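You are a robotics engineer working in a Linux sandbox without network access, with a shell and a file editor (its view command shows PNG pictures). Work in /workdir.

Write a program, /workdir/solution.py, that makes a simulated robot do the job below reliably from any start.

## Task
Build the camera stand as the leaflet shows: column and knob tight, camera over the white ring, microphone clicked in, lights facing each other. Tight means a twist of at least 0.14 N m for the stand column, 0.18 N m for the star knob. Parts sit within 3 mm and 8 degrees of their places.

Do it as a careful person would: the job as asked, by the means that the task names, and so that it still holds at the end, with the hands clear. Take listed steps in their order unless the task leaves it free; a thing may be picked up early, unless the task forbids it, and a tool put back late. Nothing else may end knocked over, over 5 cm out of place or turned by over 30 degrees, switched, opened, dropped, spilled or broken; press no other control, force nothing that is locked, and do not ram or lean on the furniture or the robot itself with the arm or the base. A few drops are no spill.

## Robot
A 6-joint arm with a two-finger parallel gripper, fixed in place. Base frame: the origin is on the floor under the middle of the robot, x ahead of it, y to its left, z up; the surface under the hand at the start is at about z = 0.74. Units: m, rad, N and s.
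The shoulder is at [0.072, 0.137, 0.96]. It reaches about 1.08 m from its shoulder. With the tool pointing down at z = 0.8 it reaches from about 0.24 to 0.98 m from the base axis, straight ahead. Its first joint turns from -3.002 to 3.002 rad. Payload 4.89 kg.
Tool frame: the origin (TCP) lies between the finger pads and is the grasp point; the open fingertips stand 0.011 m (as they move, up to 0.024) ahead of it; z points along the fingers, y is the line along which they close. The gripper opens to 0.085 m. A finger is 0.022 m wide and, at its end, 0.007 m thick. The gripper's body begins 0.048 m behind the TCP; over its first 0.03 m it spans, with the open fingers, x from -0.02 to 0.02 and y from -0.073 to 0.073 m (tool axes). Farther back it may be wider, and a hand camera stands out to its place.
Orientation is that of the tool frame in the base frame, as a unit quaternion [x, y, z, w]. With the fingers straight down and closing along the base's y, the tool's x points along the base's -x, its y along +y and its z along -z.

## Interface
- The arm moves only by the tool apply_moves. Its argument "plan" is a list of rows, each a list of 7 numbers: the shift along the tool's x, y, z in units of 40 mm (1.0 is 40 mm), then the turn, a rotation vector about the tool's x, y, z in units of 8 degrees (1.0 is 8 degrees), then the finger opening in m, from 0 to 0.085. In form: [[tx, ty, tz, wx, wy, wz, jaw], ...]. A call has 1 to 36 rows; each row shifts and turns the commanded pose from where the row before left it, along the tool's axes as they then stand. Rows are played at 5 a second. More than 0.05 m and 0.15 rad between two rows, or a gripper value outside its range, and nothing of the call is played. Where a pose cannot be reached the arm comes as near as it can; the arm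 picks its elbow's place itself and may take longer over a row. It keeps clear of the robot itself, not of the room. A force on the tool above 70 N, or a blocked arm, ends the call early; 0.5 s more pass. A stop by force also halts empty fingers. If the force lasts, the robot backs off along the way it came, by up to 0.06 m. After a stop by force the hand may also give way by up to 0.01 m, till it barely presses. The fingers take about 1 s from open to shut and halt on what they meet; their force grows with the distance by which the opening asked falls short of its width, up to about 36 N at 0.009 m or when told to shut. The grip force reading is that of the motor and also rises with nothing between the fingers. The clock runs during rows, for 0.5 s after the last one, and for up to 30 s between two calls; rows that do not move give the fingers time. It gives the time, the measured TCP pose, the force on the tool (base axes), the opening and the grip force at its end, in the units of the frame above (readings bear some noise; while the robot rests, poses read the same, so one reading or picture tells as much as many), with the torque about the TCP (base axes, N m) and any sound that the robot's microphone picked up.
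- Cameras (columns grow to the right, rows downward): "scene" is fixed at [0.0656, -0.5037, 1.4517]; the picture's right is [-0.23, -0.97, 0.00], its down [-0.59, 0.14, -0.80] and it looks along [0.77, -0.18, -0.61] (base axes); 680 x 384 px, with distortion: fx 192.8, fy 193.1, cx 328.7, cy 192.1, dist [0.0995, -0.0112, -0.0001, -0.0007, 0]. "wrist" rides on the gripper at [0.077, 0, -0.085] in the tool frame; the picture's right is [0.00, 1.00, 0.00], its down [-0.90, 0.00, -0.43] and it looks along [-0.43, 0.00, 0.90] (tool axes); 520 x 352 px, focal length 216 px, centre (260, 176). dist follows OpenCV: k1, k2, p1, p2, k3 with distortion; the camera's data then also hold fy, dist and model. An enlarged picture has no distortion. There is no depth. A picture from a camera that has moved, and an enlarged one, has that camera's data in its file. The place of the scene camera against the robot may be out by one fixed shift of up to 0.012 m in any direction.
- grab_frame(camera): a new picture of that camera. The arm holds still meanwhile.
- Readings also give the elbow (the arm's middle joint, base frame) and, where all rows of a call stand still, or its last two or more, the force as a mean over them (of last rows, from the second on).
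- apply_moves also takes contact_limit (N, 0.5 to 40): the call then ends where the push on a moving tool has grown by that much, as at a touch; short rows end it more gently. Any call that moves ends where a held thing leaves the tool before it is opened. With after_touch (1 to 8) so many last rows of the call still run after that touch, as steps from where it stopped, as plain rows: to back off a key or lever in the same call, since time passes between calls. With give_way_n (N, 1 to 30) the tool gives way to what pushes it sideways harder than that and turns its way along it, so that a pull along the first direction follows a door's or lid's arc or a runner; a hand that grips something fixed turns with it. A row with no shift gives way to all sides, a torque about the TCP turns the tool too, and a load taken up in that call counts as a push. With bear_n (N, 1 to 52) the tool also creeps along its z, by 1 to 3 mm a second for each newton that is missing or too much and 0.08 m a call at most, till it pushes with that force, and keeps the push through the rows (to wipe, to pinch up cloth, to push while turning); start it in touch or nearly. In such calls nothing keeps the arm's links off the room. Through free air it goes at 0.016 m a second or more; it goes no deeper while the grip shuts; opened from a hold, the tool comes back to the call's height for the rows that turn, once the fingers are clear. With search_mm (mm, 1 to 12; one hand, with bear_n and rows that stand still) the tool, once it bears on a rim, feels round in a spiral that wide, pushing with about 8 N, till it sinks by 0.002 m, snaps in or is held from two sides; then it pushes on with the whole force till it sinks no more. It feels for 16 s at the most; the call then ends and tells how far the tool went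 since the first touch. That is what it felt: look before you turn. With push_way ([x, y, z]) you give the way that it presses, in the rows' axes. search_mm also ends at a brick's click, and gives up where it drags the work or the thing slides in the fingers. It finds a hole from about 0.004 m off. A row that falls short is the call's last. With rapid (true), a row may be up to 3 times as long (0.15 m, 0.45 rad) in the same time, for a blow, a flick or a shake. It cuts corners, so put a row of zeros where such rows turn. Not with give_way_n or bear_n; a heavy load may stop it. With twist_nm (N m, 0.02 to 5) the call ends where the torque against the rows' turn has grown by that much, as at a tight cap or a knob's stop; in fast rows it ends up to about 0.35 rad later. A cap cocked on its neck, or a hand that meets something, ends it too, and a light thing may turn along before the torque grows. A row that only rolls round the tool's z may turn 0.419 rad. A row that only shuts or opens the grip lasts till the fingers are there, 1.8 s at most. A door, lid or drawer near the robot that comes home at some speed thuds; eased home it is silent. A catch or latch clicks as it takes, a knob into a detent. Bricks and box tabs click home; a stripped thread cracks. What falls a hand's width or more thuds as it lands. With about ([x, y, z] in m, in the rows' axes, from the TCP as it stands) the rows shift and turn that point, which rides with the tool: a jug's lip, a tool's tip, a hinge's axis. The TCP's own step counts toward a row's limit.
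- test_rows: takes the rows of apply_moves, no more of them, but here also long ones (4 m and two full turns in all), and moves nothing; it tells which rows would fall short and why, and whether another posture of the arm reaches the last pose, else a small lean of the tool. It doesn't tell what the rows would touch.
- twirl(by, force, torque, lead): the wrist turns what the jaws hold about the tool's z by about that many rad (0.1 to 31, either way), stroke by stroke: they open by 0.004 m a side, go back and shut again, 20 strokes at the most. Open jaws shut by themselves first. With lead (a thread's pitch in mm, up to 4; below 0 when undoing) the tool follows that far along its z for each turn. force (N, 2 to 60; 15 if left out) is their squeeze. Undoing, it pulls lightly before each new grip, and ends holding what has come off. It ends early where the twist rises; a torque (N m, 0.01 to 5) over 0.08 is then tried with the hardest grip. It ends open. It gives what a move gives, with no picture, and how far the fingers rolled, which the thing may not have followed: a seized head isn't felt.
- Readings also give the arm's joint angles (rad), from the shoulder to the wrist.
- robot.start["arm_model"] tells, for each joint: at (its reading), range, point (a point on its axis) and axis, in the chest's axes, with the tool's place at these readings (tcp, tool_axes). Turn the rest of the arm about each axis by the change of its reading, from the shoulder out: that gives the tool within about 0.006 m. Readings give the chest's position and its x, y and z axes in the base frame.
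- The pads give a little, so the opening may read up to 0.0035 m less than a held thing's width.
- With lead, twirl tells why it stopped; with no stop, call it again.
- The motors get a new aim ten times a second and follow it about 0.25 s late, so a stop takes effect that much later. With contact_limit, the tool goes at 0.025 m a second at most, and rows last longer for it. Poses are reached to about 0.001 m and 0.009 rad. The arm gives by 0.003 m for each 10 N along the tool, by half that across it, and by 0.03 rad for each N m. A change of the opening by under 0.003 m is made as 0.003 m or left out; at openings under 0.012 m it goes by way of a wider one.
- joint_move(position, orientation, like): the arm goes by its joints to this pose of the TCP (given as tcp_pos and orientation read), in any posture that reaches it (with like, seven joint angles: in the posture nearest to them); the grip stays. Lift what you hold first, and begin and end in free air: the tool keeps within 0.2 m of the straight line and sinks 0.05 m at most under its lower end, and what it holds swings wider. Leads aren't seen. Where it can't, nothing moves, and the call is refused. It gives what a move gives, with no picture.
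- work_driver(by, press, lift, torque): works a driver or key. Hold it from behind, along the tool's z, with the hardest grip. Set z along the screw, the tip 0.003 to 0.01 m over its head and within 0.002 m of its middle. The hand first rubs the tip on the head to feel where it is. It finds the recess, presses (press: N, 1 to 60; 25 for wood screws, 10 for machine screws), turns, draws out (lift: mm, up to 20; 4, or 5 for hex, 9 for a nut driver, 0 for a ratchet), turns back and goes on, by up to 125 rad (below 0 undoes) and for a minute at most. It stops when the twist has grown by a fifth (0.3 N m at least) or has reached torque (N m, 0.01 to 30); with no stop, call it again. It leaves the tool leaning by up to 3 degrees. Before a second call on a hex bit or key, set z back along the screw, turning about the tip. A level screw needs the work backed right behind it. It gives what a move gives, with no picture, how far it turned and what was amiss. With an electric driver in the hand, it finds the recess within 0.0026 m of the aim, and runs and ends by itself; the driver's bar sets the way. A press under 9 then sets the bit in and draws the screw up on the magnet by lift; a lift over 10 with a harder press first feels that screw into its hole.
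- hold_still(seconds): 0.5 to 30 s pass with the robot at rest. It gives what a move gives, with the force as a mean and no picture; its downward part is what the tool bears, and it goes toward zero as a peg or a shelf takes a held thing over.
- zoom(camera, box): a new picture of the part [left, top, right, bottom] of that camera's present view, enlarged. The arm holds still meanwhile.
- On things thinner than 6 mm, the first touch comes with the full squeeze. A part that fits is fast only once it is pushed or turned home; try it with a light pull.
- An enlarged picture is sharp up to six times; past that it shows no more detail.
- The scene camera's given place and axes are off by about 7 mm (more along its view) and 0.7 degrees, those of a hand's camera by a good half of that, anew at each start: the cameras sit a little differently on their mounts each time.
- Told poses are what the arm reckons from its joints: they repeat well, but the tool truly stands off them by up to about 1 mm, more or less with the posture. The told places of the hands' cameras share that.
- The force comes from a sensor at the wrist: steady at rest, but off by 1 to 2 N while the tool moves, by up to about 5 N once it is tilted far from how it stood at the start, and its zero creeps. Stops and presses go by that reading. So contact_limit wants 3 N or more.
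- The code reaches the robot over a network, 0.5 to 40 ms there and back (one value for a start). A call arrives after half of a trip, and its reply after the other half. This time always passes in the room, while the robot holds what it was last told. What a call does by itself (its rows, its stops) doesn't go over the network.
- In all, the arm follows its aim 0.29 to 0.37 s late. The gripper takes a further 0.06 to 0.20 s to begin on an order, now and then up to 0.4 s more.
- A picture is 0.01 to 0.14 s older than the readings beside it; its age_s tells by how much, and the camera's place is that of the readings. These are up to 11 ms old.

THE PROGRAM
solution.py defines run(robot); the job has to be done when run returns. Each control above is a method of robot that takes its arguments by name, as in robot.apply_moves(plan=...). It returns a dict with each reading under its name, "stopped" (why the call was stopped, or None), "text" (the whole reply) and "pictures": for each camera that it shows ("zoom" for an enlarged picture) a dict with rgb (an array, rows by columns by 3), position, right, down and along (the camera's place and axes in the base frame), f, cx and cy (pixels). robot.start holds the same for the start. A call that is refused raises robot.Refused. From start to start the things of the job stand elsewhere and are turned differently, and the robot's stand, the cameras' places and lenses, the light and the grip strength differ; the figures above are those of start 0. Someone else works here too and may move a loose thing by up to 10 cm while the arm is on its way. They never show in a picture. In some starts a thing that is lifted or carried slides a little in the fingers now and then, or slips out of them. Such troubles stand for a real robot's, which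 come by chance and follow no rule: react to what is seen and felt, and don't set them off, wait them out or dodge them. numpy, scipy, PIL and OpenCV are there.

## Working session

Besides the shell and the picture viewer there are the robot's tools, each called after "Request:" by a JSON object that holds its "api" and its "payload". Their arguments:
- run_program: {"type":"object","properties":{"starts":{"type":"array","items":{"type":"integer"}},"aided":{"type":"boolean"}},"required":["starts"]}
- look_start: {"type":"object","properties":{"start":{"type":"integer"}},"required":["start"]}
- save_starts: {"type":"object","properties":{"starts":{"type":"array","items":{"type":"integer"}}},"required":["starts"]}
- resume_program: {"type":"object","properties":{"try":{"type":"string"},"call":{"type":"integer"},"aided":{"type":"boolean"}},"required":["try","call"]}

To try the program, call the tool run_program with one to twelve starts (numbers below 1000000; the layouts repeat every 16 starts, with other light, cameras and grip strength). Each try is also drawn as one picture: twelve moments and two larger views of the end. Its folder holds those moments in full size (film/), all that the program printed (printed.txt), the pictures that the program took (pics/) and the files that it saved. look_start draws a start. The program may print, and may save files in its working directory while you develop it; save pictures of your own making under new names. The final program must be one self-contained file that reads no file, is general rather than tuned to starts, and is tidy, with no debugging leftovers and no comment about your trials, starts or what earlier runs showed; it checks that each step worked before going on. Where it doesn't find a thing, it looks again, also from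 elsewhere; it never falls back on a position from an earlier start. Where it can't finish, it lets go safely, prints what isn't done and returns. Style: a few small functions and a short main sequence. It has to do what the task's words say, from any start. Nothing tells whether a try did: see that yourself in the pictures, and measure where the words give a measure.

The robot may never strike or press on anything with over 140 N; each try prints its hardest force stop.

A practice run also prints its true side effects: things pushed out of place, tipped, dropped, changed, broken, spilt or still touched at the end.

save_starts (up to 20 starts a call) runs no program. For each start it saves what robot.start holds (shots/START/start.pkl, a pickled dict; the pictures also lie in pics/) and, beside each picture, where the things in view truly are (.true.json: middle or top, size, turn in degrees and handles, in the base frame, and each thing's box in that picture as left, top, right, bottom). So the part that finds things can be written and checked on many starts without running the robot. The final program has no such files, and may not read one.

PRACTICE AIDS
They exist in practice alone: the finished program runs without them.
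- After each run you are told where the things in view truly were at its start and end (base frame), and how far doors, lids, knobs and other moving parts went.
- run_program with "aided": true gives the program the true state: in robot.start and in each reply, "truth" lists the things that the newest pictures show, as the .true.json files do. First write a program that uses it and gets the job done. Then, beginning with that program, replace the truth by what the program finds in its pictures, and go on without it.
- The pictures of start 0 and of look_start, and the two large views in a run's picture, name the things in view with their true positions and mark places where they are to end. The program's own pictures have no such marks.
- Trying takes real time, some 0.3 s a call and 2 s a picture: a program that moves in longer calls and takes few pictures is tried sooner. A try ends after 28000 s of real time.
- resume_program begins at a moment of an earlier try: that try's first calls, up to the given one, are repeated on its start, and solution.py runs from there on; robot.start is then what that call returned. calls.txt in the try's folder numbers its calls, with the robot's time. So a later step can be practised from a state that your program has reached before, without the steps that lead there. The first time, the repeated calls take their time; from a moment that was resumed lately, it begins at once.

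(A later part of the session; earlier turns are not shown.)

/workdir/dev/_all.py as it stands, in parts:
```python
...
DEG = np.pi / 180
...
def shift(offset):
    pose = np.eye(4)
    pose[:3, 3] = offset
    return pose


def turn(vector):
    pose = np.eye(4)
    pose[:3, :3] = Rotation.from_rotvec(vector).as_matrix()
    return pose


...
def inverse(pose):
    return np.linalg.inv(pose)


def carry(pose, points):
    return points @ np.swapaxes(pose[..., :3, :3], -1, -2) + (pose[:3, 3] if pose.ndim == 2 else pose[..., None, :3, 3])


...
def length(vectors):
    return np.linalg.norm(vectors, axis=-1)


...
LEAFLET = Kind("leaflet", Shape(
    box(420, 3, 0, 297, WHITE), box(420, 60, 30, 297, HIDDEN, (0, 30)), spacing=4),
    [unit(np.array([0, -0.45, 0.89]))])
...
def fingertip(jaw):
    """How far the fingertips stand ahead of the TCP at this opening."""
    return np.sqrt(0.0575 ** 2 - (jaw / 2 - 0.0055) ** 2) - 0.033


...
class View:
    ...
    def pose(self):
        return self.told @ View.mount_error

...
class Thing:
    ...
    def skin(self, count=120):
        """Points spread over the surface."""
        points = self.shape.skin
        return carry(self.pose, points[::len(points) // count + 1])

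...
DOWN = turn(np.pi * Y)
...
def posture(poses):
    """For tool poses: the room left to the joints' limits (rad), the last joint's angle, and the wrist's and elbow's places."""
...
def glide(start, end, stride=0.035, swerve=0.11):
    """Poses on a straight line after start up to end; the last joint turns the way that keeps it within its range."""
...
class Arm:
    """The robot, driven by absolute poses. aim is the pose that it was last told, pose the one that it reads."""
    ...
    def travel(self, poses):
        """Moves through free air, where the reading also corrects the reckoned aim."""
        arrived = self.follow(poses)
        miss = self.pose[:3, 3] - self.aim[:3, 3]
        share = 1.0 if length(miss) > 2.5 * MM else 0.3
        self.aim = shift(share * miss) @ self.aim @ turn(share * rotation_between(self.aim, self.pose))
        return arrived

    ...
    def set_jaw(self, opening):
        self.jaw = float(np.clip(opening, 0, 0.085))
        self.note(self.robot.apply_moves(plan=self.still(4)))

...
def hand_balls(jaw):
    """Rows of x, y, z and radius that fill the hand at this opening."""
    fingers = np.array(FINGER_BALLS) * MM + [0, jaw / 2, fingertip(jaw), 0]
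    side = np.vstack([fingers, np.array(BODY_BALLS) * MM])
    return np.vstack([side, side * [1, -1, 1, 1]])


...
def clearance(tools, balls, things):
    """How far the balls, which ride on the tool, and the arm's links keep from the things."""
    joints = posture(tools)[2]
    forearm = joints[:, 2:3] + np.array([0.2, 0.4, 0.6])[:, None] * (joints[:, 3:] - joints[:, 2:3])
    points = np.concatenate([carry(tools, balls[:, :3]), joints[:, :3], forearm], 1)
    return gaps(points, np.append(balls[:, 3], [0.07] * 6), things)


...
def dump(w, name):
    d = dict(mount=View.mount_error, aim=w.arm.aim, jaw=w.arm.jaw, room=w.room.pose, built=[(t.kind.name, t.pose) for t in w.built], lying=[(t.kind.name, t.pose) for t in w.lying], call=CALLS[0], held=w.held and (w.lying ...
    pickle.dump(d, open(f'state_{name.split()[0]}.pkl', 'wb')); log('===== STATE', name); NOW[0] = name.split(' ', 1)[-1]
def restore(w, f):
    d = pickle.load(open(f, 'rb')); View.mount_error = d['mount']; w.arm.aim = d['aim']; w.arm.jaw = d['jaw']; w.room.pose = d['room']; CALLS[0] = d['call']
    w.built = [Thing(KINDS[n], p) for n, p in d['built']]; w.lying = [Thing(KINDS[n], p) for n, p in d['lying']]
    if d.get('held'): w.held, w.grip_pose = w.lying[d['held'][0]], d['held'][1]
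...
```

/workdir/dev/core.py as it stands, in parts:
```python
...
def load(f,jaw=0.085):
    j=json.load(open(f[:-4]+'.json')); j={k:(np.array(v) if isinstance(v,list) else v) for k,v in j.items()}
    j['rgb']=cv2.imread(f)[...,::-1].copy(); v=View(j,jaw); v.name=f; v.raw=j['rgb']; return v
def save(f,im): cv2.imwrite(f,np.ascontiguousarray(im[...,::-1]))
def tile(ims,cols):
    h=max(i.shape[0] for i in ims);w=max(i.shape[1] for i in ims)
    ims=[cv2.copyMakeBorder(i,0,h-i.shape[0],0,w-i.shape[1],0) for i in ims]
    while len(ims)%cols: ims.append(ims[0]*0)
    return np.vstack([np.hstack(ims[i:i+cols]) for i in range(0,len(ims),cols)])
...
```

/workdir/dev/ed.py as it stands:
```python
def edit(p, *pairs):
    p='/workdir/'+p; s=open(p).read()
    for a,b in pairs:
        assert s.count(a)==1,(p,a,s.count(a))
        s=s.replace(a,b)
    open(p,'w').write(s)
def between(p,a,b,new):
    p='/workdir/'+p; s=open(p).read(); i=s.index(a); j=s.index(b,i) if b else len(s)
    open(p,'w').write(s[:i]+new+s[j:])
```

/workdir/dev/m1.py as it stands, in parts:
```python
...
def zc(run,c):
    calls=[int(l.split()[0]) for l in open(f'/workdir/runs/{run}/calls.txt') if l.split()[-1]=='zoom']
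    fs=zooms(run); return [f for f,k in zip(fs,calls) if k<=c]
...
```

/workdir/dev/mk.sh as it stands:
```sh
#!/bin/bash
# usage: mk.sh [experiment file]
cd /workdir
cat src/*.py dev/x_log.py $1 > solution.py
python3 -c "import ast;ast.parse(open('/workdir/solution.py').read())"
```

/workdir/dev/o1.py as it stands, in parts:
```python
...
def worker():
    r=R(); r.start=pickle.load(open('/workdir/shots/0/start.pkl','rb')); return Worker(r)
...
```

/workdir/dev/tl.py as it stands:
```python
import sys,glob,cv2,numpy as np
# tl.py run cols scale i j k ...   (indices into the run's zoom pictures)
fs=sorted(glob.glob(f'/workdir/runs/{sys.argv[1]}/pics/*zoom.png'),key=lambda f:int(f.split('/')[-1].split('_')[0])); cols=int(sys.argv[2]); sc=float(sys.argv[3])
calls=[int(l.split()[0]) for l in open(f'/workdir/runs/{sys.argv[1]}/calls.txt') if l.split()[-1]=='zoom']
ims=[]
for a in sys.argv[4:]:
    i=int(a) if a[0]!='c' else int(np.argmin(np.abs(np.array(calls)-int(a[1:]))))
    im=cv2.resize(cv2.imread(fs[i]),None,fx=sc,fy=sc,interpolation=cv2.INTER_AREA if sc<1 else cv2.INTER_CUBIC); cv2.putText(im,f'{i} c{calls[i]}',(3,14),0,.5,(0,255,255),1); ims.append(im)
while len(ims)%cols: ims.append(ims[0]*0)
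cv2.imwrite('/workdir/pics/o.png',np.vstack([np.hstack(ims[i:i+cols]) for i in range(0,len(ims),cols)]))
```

```bash
cd /workdir; sed -n 125,166p runs/034_start120/log.txt | cut -c1-420; sed -n 445,462p runs/034_start120/calls.txt; cd dev; python3 tl.py 034_start120 3 0.9 c449 c451 c453 c455 c457 c459
```

```text
[397 1201s] DROP brass washer [ 0.705 -0.126  0.992]
[399 1207s] TROUBLE the brass washer slipped out of the fingers
[441 1313s] perched brass washer 0.19 err [-69.2   8.1 166.5] tilt 0v0 BAD
[441 1313s] base base 0.59 err [-0.4 -0.6  0. ] tilt 0v0 yaw 0.3
[441 1313s] found cream board 0.66 err [-0.8 -0.5  0. ] tilt 0v0 yaw 0.0 [0.46]
[441 1313s] found white board 0.54 err [-0.8 -0.8  0. ] tilt 0v0 yaw 0.0 [0.24]
[441 1313s] found leaflet 0.62 err [-0.6 -0.5  0. ] tilt 27v0 yaw 0.4 BAD [0.44]
[441 1313s] found cube camera 0.73 err [-0.5 -0.5  0.6] tilt 0v0 yaw -0.2 [0.11]
[441 1313s] found film light 0.63 err [-1.   0.  -0.1] tilt 0v0 yaw 0.2 [0.35]
[441 1313s] found film light 0.38 err [-1.1 -2.3  1.1] tilt 0v0 yaw 2.7 [0.11]
[441 1313s] found star knob 0.78 err [-0.6 -0.5 -0.5] tilt 0v0 [0.11]
[441 1313s] found microphone 0.69 err [-0.4 -0.8  0.2] tilt 90v91 [0.16]
[441 1313s] found brass washer 0.52 err [-0.4 -0.5  0. ] tilt 0v0 [0.11]
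[441 1313s] found counterweight 0.64 err [-0.5 -0.7 -0. ] tilt 0v0 [0.1]
[441 1313s] found lamp post 0.5 err [-0.6 -0.7  0.7] tilt 0v0 yaw 0.1 [0.44]
[441 1313s] found lamp post 0.42 err [-0.3 -0.6  0.7] tilt 0v0 yaw 2.4 [0.26]
[446 1351s] arm yaw camera arm 0.84 err [ 0.   0.  -0.2] tilt 2v3 yaw -0.3 0.46
[447 1365s] grip brass washer 0.6 direct 0.6 lean 0 stop None
[457 1381s] inspect brass washer 0.7 err [-0.3  0.4  0. ] tilt 0v0 [ 0.136  0.883 -0.005]
[457 1381s] grip brass washer 0.6 direct 0.6 lean 0 stop None
[459 1391s]   < {} force: [0.1, -0.1, -0.5] | stops so far: 1, the hardest at 86 N | stopped in row 2: the force on the tool passed its limit at 86 N (the readings are from after the stop); the commanded pose is now the measured one
[460 1393s] TROUBLE the arm was stopped on its way: stopped in row 2: the force on the tool passed its limit at 86 N (the readings are from after the stop); the commanded pose is now the measured one
[502 1484s] perched brass washer 0.18 err [-69.3   8.1 166.7] tilt 0v0 BAD
[502 1484s] base base 0.59 err [-0.1 -0.3  0. ] tilt 0v0 yaw 0.3
[502 1484s] found cream board 0.64 err [-0.7 -0.3  0. ] tilt 0v0 yaw 0.0 [0.45]
[502 1484s] found white board 0.51 err [-0.7 -0.6  0. ] tilt 0v0 yaw -0.0 []
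[502 1484s] found leaflet 0.57 err [-0.8 -0.7  0. ] tilt 27v0 yaw 0.3 BAD [0.36]
[502 1484s] found cube camera 0.67 err [-0.4 -0.3  0.4] tilt 0v0 yaw -0.1 [0.09]
[502 1484s] found film light 0.73 err [-0.8  0.3 -0.7] tilt 0v0 yaw -0.3 [0.6]
[502 1484s] found film light 0.6 err [-0.2 -0.9 -0.3] tilt 0v0 yaw 0.8 [0.24]
[502 1484s] found star knob 0.81 err [-0.6 -0.5 -0.6] tilt 0v0 []
[502 1484s] found microphone 0.68 err [-0.3 -0.8  0. ] tilt 90v91 [0.12]
[502 1484s] found brass washer 0.72 err [-0.5 -0.4  0.6] tilt 0v0 [0.11]
[502 1484s] found counterweight 0.62 err [-0.5 -0.4 -0.1] tilt 0v0 [0.31]
[502 1484s] found lamp post 0.53 err [-0.  -0.2 -0.7] tilt 0v0 yaw 0.4 [0.52]
[502 1484s] found lamp post 0.51 err [-0.1 -0.3 -0.3] tilt 0v0 yaw -0.1 [0.33]
[506 1520s] arm yaw camera arm 0.82 err [-0.2  0.1 -0.3] tilt 3v3 yaw -0.5 0.19
[507 1534s] grip brass washer 0.6 direct 0.6 lean 0 stop None
[515 1548s] inspect brass washer 0.69 err [0.1 0.2 0.5] tilt 0v0 [ 0.595  0.651 -0.013]
[515 1548s] grip brass washer 0.58 direct 0.58 lean 0 stop None
[517 1562s]   < {} force: [-0.2, 0.3, -0.5] | mean force: [-20.85, 2.21, 71.95] | stops so far: 2, the hardest at 86 N | stopped in row 3: the force on the tool passed its limit at 84 N (the readings are from after the stop); the commanded pose is now the measured one
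[518 1564s] TROUBLE the arm was stopped on its way: stopped in row 3: the force on the tool passed its limit at 84 N (the readings are from after the stop); the commanded pose is now the measured one
445 1351.1 s apply_moves
446 1351.4 s zoom
447 1365.0 s apply_moves
448 1370.2 s apply_moves
449 1371.7 s apply_moves
450 1372.0 s zoom
451 1374.1 s apply_moves
452 1375.7 s apply_moves
453 1375.9 s zoom
454 1377.8 s apply_moves
455 1379.3 s apply_moves
456 1380.8 s apply_moves
457 1381.2 s zoom
458 1389.7 s apply_moves
459 1391.1 s apply_moves
460 1393.0 s apply_moves
461 1396.7 s apply_moves
462 1403.4 s apply_moves
```

View /workdir/runs/034_start120/film.png

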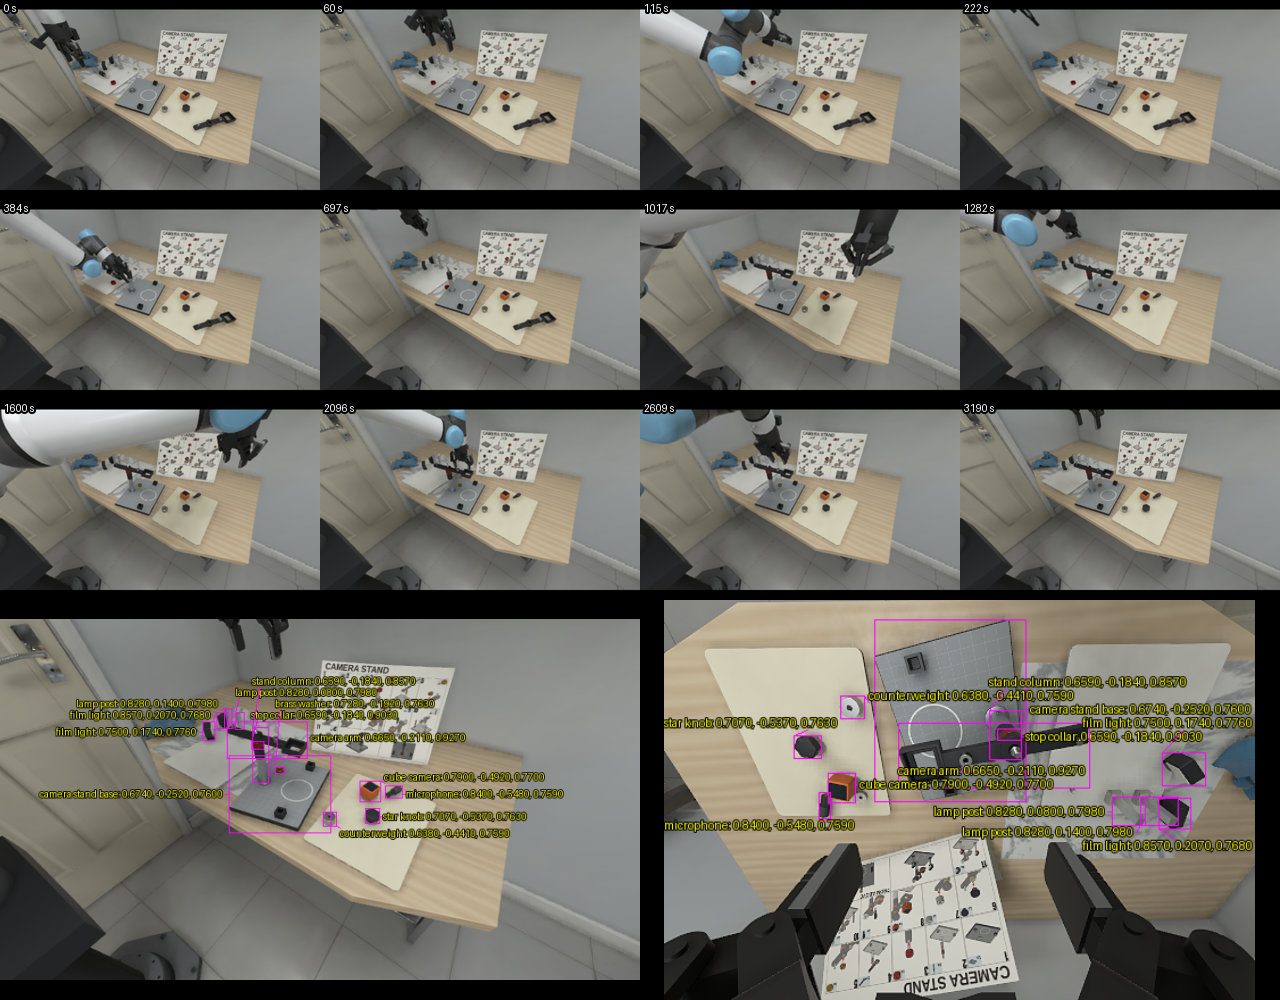

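```bash
cd /workdir/dev; cat d3.py o1.py | head -40; ls ../runs/034_start120/film; cat > k1.py <<'E'
from b1 import *
run='034_start120'
w=worker(); restore(w,f'/workdir/runs/{run}/state_4.pkl')
for c in (457,515,575,636):
    v=load(zc(run,c)[-1]); t=v.tool; print(c,t[:3,3],'x',t[:3,0],'z',t[:3,2])
    for th in w.built[1:]:
        loc=carry(inverse(t),th.shape.skin@th.pose[:3,:3].T+th.pose[:3,3])
        B=hand_balls(.048); d=length(loc[:,None]-B[:,:3])-B[:,3]; i,j=np.unravel_index(d.argmin(),d.shape)
        print('  ',th.kind.name,round(d.min()*1e3,1),loc[i]*1e3,B[j]*1e3)
    col=w.built[1]; print('  col top',carry(inverse(t),carry(col.pose,.185*Z))*1e3)
    L=w.lying
    lf=[x for x in L if x.kind is LEAFLET][0]; print('  leaflet',clearance(t[None],hand_balls(.048),[lf]), posture(t)[2])
E
python3 k1.py
```

```text
from d2 import *
def zooms(run): return sorted(glob.glob(f'/workdir/runs/{run}/pics/*zoom.png'),key=lambda f:int(f.split('/')[-1].split('_')[0]))
def state(run,n):
    d=pickle.load(open(f'/workdir/runs/{run}/state_{n}.pkl','rb')); View.mount_error=d['mount']
    return [Thing(KINDS[n],p) for n,p in d['built']],[Thing(KINDS[n],p) for n,p in d['lying']]
if __name__=='__main__':
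  for run in sys.argv[1:]:
    V=[load(f) for f in zooms(run)[:20]]; built,lying=state(run,1); m=View.mount_error; M=matches(V); print(run,me().round(2))
    sc=lambda:[round(float(settle(t.kind,t.pose,V[8:],[u for u in built+lying if u is not t]).score),2) for t in built+lying[:8]]
    print('   ',sc())
    for usef in (0,1):
        res=lambda x: np.concatenate([tri(V,*mm,m@shift(x[:3])@turn(x[3:6]),1+usef*x[6])[0] for mm in M]+[x[:3]*100,x[3:6]*30])
        x=np.zeros(7); r0=np.median(abs(res(x)))
        for s in (1,.3): x=least_squares(res,x,loss='cauchy',f_scale=s,x_scale=1e-3).x
        View.mount_error=m@shift(x[:3])@turn(x[3:6]); r=res(x); print('   ',len(r),round(r0,2),round(np.median(abs(r)),2),me().round(2),round(x[6],4),sc() if not usef else '')
from d3 import *
import core,re
class R: pass
def worker():
    r=R(); r.start=pickle.load(open('/workdir/shots/0/start.pkl','rb')); return Worker(r)
if __name__=='__main__':
  core.log=lambda *a:None
  for run in sys.argv[1:]:
    V=[load(f) for f in zooms(run)[:20]]; built,lying=state(run,1); w=worker(); w.built=built[:1]; w.room.pose=shift(built[0].pose[:3,3]); t0=time.time()
    w.built[0].pose=calibrate(*w.built[0],V[2:]); w.identify(V[8:])
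    print(run,round(time.time()-t0),' '.join(f"{t.kind.name.split()[-1][:4]} {t.score:.2f}"+(lambda d:f'({d:.0f})' if d>2 else '')(min([length(t.middle-u.middle) for u in lying if u.kind is t.kind]+[.999])/MM) for t in w.lying),flush=True)
00_0s.png
01_60s.png
02_115s.png
03_222s.png
04_384s.png
05_697s.png
06_1017s.png
07_1282s.png
08_1600s.png
09_2096s.png
10_2609s.png
11_3190s.png
457 [ 0.7271 -0.1928  0.8446] x [ 0.967   0.2548 -0.0083] z [-0.0071 -0.0056 -1.    ]
   stand column 19.3 [-59.152  -22.7175 -89.9557] [   0.   -5. -104.   44.]
   stop collar 19.4 [-48.4919 -19.6948 -65.886 ] [   0.   -5. -104.   44.]
   camera arm 10.4 [-48.4628 -19.6964 -84.0334] [   0.   -5. -104.   44.]
  col top [ -64.6447  -25.3437 -104.9201]
  leaflet [0.13] [[ 0.7289 -0.1915  1.0866]
 [ 0.6398 -0.146   1.087 ]
 [ 0.5792 -0.2648  1.087 ]
 [ 0.2864 -0.1155  1.3006]]
515 [ 0.7271 -0.193   0.8448] x [ 0.9667  0.2556 -0.0097] z [-0.0093 -0.0029 -1.    ]
   stand column 19.5 [-59.1335 -23.2645 -89.5951] [   0.   -5. -104.   44.]
   stop collar 19.7 [-48.4426 -20.1569 -65.5498] [   0.   -5. -104.   44.]
   camera arm 10.7 [-48.4387 -20.2155 -83.6972] [   0.   -5. -104.   44.]
  col top [ -64.6447  -25.9424 -104.5435]
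  leaflet [0.13] [[ 0.7293 -0.1924  1.0868]
 [ 0.6403 -0.1468  1.0875]
 [ 0.5796 -0.2655  1.0875]
 [ 0.2865 -0.1158  1.3005]]
575 [ 0.7278 -0.1928  0.8449] x [ 0.9661  0.2579 -0.0065] z [-0.0071  0.0014 -1.    ]
   stand column 20.0 [-59.5671 -23.6391 -89.6396] [   0.   -5. -104.   44.]
   stop collar 20.1 [-48.9603 -20.4201 -65.5718] [   0.   -5. -104.   44.]
   camera arm 11.2 [-48.8984 -20.5436 -83.7187] [   0.   -5. -104.   44.]
  col top [ -65.0243  -26.3836 -104.5957]
  leaflet [0.13] [[ 0.7295 -0.1931  1.0869]
 [ 0.6405 -0.1475  1.0876]
 [ 0.5798 -0.2662  1.0876]
 [ 0.2867 -0.1161  1.3003]]
636 [ 0.728  -0.193   0.8446] x [ 0.9653  0.2611 -0.0094] z [-0.0087 -0.0038 -1.    ]
   stand column 20.3 [-59.9275 -23.6643 -89.8498] [   0.   -5. -104.   44.]
   stop collar 20.2 [-49.2614 -20.5213 -65.7982] [   0.   -5. -104.   44.]
   camera arm 11.4 [-49.252  -20.5606 -83.9456] [   0.   -5. -104.   44.]
  col top [ -65.4191  -26.3578 -104.8026]
  leaflet [0.13] [[ 0.7301 -0.192   1.0866]
 [ 0.641  -0.1466  1.0872]
 [ 0.5805 -0.2654  1.0872]
 [ 0.2872 -0.1158  1.3   ]]
```

```bash
cd /workdir; grep "stops so far" runs/034_start120/log.txt | grep "passed" | cut -c1-140; cd dev; python3 tl.py 034_start120 2 1.2 c450 c453 c457 c515
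```

```text
[459 1391s]   < {} force: [0.1, -0.1, -0.5] | stops so far: 1, the hardest at 86 N | stopped in row 2: the force on the tool passed its limi
[517 1562s]   < {} force: [-0.2, 0.3, -0.5] | mean force: [-20.85, 2.21, 71.95] | stops so far: 2, the hardest at 86 N | stopped in row 3: t
[577 1744s]   < {} force: [0.3, 0.4, -0.8] | stops so far: 3, the hardest at 86 N | stopped in row 2: the force on the tool passed its limit
[638 1946s]   < {} force: [-0.4, 0.0, 0.2] | mean force: [-11.95, 3.07, 71.28] | stops so far: 4, the hardest at 86 N | stopped in row 3: th
[694 2116s]   < {} force: [-0.6, -0.1, -0.3] | mean force: [-13.75, 1.33, 70.57] | stops so far: 5, the hardest at 86 N | stopped in row 3: 
[757 2296s]   < {} force: [0.0, -0.2, -0.2] | stops so far: 6, the hardest at 89 N | stopped in row 2: the force on the tool passed its limi
[820 2493s]   < {} force: [-0.4, -0.5, 0.2] | mean force: [-11.5, 0.87, 73.52] | stops so far: 7, the hardest at 89 N | stopped in row 3: th
[876 2652s]   < {} force: [0.0, 0.0, -0.4] | mean force: [-14.63, 6.85, 72.45] | stops so far: 8, the hardest at 89 N | stopped in row 3: th
[934 2849s]   < {} force: [-0.5, -0.9, -0.4] | mean force: [-12.57, 3.56, 74.69] | stops so far: 9, the hardest at 89 N | stopped in row 3: 
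[997 3027s]   < {} force: [-0.7, -1.1, 0.4] | stops so far: 10, the hardest at 89 N | stopped in row 2: the force on the tool passed its lim
[1056 3170s]   < {} force: [0.1, 0.1, -0.4] | mean force: [-8.82, 3.4, 70.33] | stops so far: 11, the hardest at 89 N | stopped in row 3: th
```

View /workdir/pics/o.png

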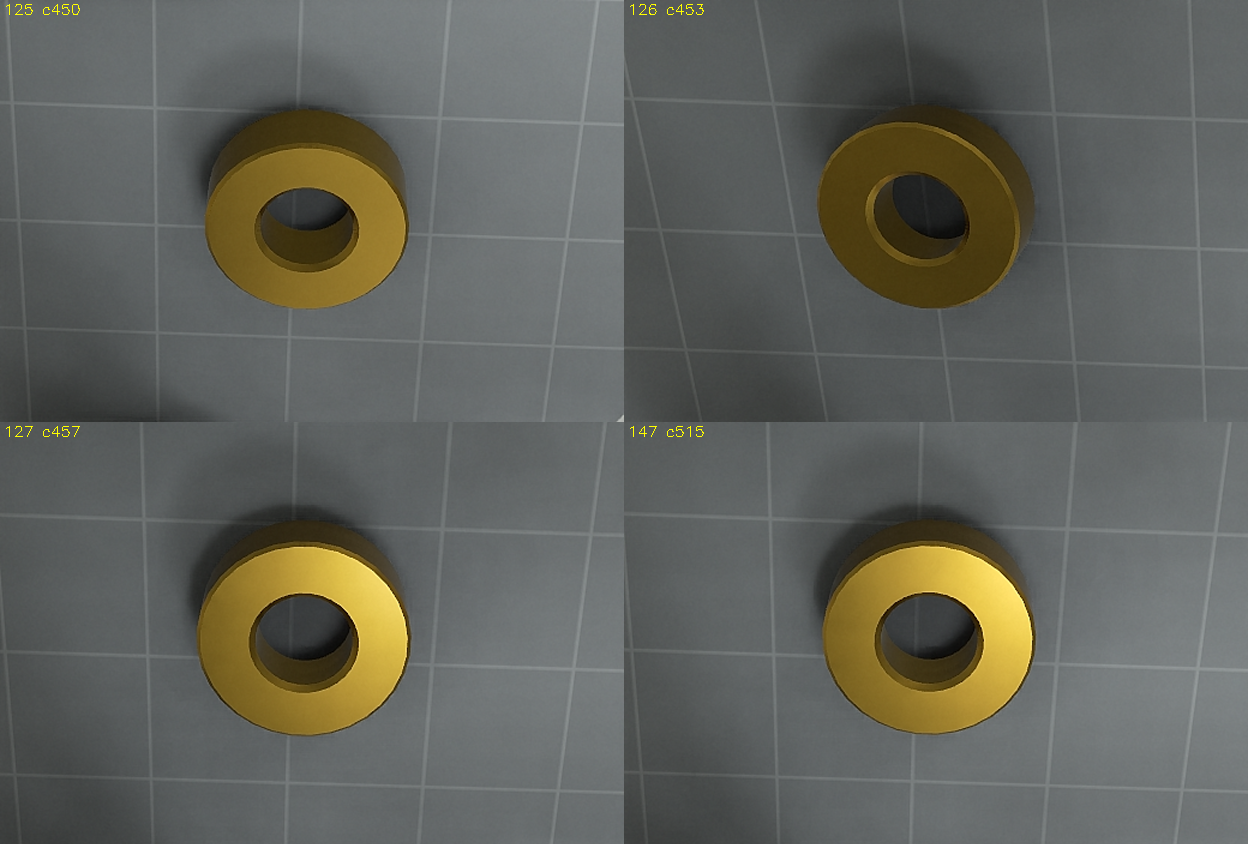

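```bash
cd /workdir; python3 - <<'E'
import cv2,numpy as np
d='runs/034_start120/film/'
print(cv2.imread(d+'00_0s.png').shape)
ims=[]
for f,b in (('00_0s.png',(40,0,240,150)),('01_60s.png',(130,0,330,150)),('09_2096s.png',(190,10,390,160)),('10_2609s.png',(190,10,390,160)),('06_1017s.png',(380,20,580,170)),('04_384s.png',(160,50,360,200))):
    im=cv2.imread(d+f); s=im.shape[1]/680; c=im[int(b[1]*s):int(b[3]*s),int(b[0]*s):int(b[2]*s)]
    c=(255*(c/255.)**.55).astype(np.uint8); ims.append(cv2.resize(c,(600,450),interpolation=cv2.INTER_CUBIC))
cv2.imwrite('pics/o.png',np.vstack([np.hstack(ims[i:i+2]) for i in (0,2,4)]))
E
```

```text
(400, 640, 3)
```

View /workdir/pics/o.png

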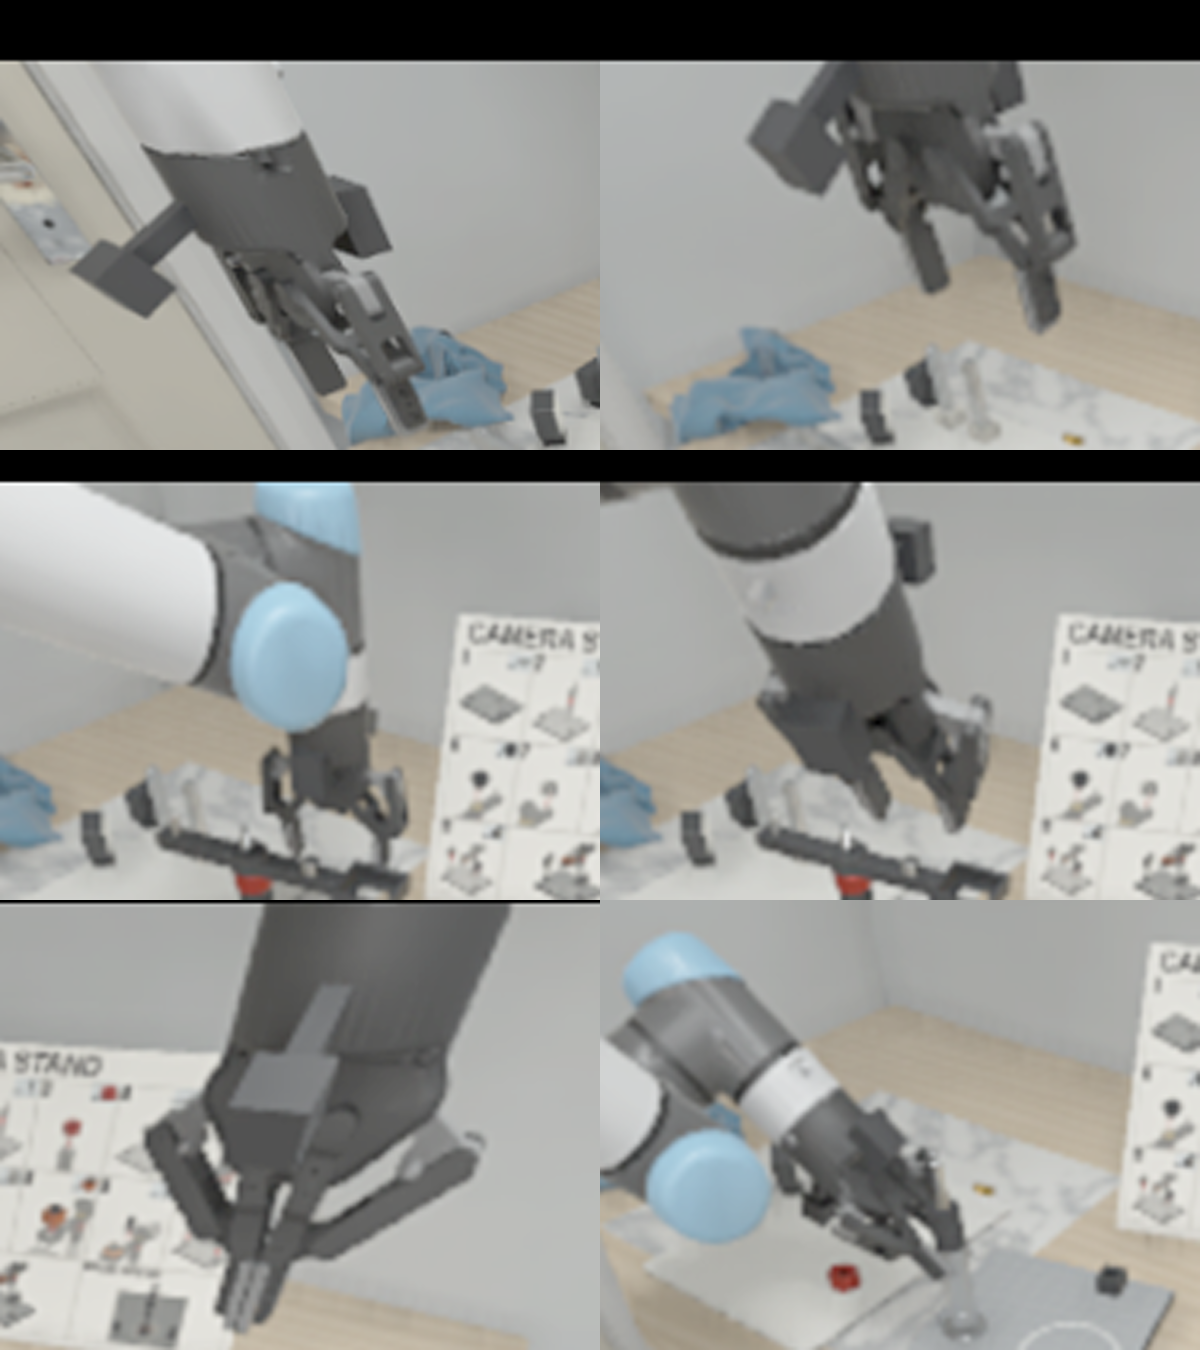

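```bash
cd /workdir; cat > dev/e13.py <<'E'
def run(robot):
    arm=Arm(robot); sc=robot.start['pictures']['scene']; out=[]
    eye=np.array(sc['position']); A=np.array([sc[k] for k in ('right','down','along')])
    P=np.array([.42,-.42,1.08])
    arm.travel(glide(arm.aim,shift([.55,-.1,1.1])@DOWN))
    for yaw,jaw in ((0,.085),(45,.085),(90,.085),(135,.03),(180,.03),(-45,.03),(-90,0),(-135,0)):
        arm.jaw=jaw
        g=shift(P)@turn(yaw*DEG*Z)@DOWN
        if posture(g)[0]<.02: print('skip',yaw); continue
        arm.travel(glide(arm.aim,g)); arm.set_jaw(jaw)
        l=A@(carry(arm.pose,-.11*Z)-eye); m=l[:2]/l[2]*sc['f']+[sc['cx'],sc['cy']]; h=np.array([170,96])*1.0
        m=np.clip(m,h,np.array([680,384])-h)
        r=robot.zoom(camera='scene',box=[*(m-h).tolist(),*(m+h).tolist()])
        out.append((arm.pose,arm.width,r['pictures']['zoom']))
    pickle.dump(out,open('hand.pkl','wb'))
E
dev/mk.sh dev/e13.py
```

```text
(no output)
```

Request:
{"api": "run_program", "payload": {"starts": [120]}}

```text
start 120: the program ran to its end; ended at 47 s after 26 calls; force stops 0; side effects: none; picture: runs/035_start120/film.png
truly, at the start (base frame, m): camera stand base middle [0.674, -0.252, 0.76], turned 12.0 degrees; stop collar middle [0.652, -0.017, 0.756], turned 88.0 degrees; camera arm middle [0.709, -0.687, 0.764], turned 55.0 degrees; brass washer middle [0.883, -0.018, 0.75], turned 137.0 degrees; counterweight middle [0.638, -0.441, 0.759], turned -95.0 degrees; cube camera middle [0.79, -0.492, 0.77], turned 166.0 degrees; lamp post middle [0.828, 0.14, 0.798], turned -90.0 degrees; film light middle [0.857, 0.207, 0.768], turned -170.0 degrees; lamp post middle [0.828, 0.08, 0.798], turned -90.0 degrees; film light middle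 [0.75, 0.174, 0.776], turned 48.0 degrees; stand column middle [0.679, 0.14, 0.763], turned 82.0 degrees; star knob middle [0.707, -0.537, 0.763], turned 174.0 degrees; microphone middle [0.842, -0.542, 0.759], turned -23.0 degrees; white parts board middle [0.713, 0.06, 0.754], turned -90.0 degrees
truly, at the end (base frame, m): camera stand base middle [0.674, -0.252, 0.76], turned 12.0 degrees; stop collar middle [0.652, -0.017, 0.756], turned 88.0 degrees; camera arm middle [0.709, -0.687, 0.764], turned 55.0 degrees; counterweight middle [0.638, -0.441, 0.759], turned -95.0 degrees; cube camera middle [0.79, -0.492, 0.77], turned 166.0 degrees; lamp post middle [0.828, 0.08, 0.798], turned -90.0 degrees; film light middle [0.75, 0.174, 0.776], turned 48.0 degrees; stand column middle [0.679, 0.14, 0.763], turned 82.0 degrees; star knob middle [0.707, -0.537, 0.763], turned 174.0 degrees; microphone middle [0.842, -0.542, 0.759], turned -23.0 degrees
```

```bash
cd /workdir/dev; cat > hand1.py <<'E'
from core import *
D=pickle.load(open('/workdir/runs/035_start120/hand.pkl','rb')); ims=[]
def proj(p,P):
    A=np.array([p[k] for k in ('right','down','along')]); l=(P-np.array(p['position']))@A.T
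    return l[...,:2]/l[...,2:]*p['f']+[p['cx']-.5,p['cy']-.5],l[...,2]
if __name__=='__main__':
  for pose,jaw,p in D:
    im=(255*(p['rgb']/255.)**.6).astype(np.uint8); B=hand_balls(jaw); px,d=proj(p,carry(pose,B[:,:3]))
    m=np.zeros(im.shape[:2],np.uint8)
    for q,dd,r in zip(px,d,B[:,3]): cv2.circle(m,tuple(int(round(x)) for x in q),int(round(p['f']*r/dd)),1,-1)
    c,_=cv2.findContours(m,cv2.RETR_LIST,cv2.CHAIN_APPROX_NONE); im=np.ascontiguousarray(im); cv2.drawContours(im,c,-1,(0,255,0),1)
    ims.append(im); print(im.shape,p['f'])
  save('/workdir/pics/o.png',tile(ims,2))
E
python3 hand1.py
```

```text
(385, 680, 3) 548.6
(385, 680, 3) 548.7
(385, 680, 3) 548.7
(385, 680, 3) 548.6
(385, 680, 3) 548.7
(385, 680, 3) 548.7
(385, 680, 3) 548.7
(385, 680, 3) 548.6
```

View /workdir/pics/o.png

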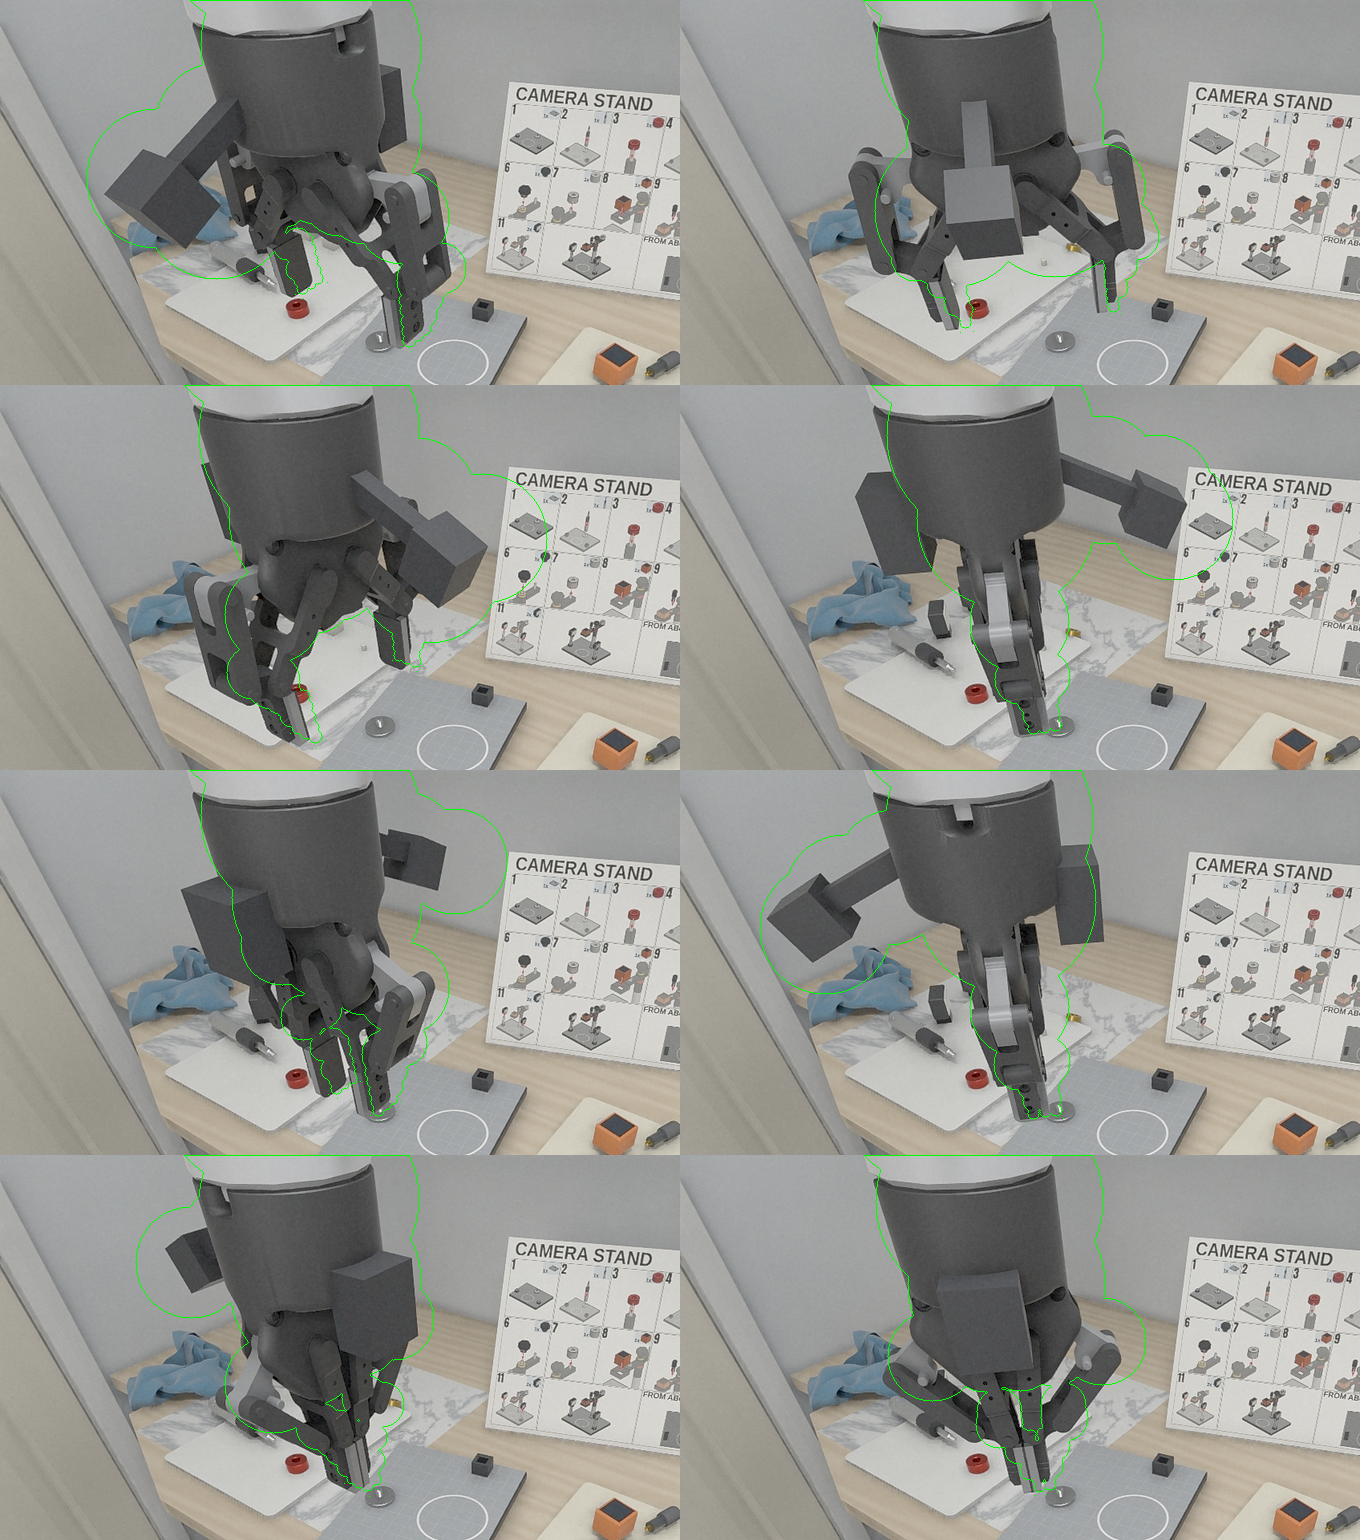

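```bash
cd /workdir/dev; cat > hand2.py <<'E'
from hand1 import *
from scipy.optimize import least_squares
org=lambda i:np.array([680*(i%2),385*(i//2)])
# (picture, pixel, function of params)
def pts(x):
    xo,hy,zt,zb=x[3:7]; o=[]
    B=lambda sy,z:np.array([xo,sy*hy,z])
    return B
def near_side(i):
    pose,_,p=D[i]; return np.sign(carry(inverse(pose),np.array(p['position']))[1])
def res(x):
    B=pts(x); zt,zb=x[5:7]; R=[]
    def add(i,px,P):
        R.extend(proj(D[i][2],carry(D[i][0],P)+x[:3])[0]-(np.array(px)-org(i)))
    s=near_side(3); add(3,(856,490),B(s,zt)); add(3,(869,473),B(-s,zt)); add(3,(885,574),B(s,zb))
    s=near_side(5); add(5,(1098,863),B(s,zt)); add(5,(1096,845),B(-s,zt)); add(5,(1104,941),B(s,zb))
    for i,c in ((4,[(181,886),(230,889),(252,982),(207,967)]),(6,[(362,1282),(413,1258),(417,1338),(369,1363)]),(7,[(939,1283),(1021,1277),(1033,1368),(954,1374)])):
        l=1 if proj(D[i][2],carry(D[i][0],Y*.01))[0][0]<proj(D[i][2],carry(D[i][0],0*Y))[0][0] else -1
        for px,(sy,z) in zip(c,((l,zt),(-l,zt),(-l,zb),(l,zb))): add(i,px,B(sy,z))
    add(7,(1034,1492),np.array([-.011,0,fingertip(0)])); add(3,(1032,735),np.array([0,near_side(3)*.022,fingertip(.03)])); add(5,(1032,1118),np.array([0,near_side(5)*.022,fingertip(.03)]))
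    return np.array(R)
r=least_squares(res,[0,0,0,-.05,.016,-.12,-.07],x_scale=1e-3); print(r.x*1e3,np.abs(r.fun).max(),r.fun.std())
np.save('camshift.npy',r.x[:3])
E
python3 hand2.py
```

```text
[ -13.1615   -4.489    12.7779  -50.7322   15.5202 -114.4912  -78.9484] 12.817167215036903 3.5389018231132607
```

```bash
cd /workdir/dev; python3 - <<'E'
s=open('hand2.py').read()
s=s.replace("np.array([xo,sy*hy,z])","np.array([xo if z==zt else x[7],sy*hy,z])").replace("-.12,-.07]","-.12,-.07,-.05]").replace("np.save","print(r.fun.reshape(-1,2).round(0).tolist()); np.save")
open('hand2.py','w').write(s)
E
python3 hand2.py; cat > hand3.py <<'E'
from hand1 import *
sh=np.load('camshift.npy'); ims=[]
for pose,jaw,p in D:
    im=(255*(p['rgb']/255.)**.6).astype(np.uint8); B=hand_balls(jaw); px,d=proj(p,carry(pose,B[:,:3])+sh)
    m=np.zeros(im.shape[:2],np.uint8)
    for q,dd,r in zip(px,d,B[:,3]): cv2.circle(m,tuple(int(round(x)) for x in q),int(round(p['f']*r/dd)),1,-1)
    c,_=cv2.findContours(m,cv2.RETR_LIST,cv2.CHAIN_APPROX_NONE); im=np.ascontiguousarray(im); cv2.drawContours(im,c,-1,(0,255,0),1)
    ims.append(im[:,50:550])
save('/workdir/pics/o.png',tile(ims,3))
E
python3 - <<'E'
from ed import *
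between('src/g_plan.py','BODY_BALLS =','def hand_balls','''BODY_BALLS = [(0, 48, -72, 23), (0, 18, -68, 20), (0, 0, -67, 20), (6, 38, -49, 13), (-6, 38, -49, 13),
              (0, 3, -106, 43), (0, 3, -128, 45), (0, 3, -150, 46), (0, 5, -185, 48),
              (82, 4, -96, 23), (55, 0, -112, 17), *[(-42, 7, -z, 15) for z in (86, 97, 108)]]


''')
E
python3 hand3.py
```

```text
[ -13.2962   -4.6583   12.9615  -50.4693   15.5056 -114.3526  -78.9319  -51.0553] 12.67650855653116 3.5207247802683335
[[-0.0, 2.0], [0.0, -6.0], [-1.0, -1.0], [-1.0, -2.0], [-5.0, -5.0], [0.0, -1.0], [-0.0, -2.0], [-0.0, 13.0], [4.0, 5.0], [3.0, 0.0], [-1.0, -5.0], [-2.0, -4.0], [2.0, -4.0], [6.0, -2.0], [-5.0, 5.0], [-4.0, 5.0], [-1.0, -1.0], [5.0, -0.0], [-1.0, 0.0], [0.0, -1.0], [1.0, 1.0]]
```

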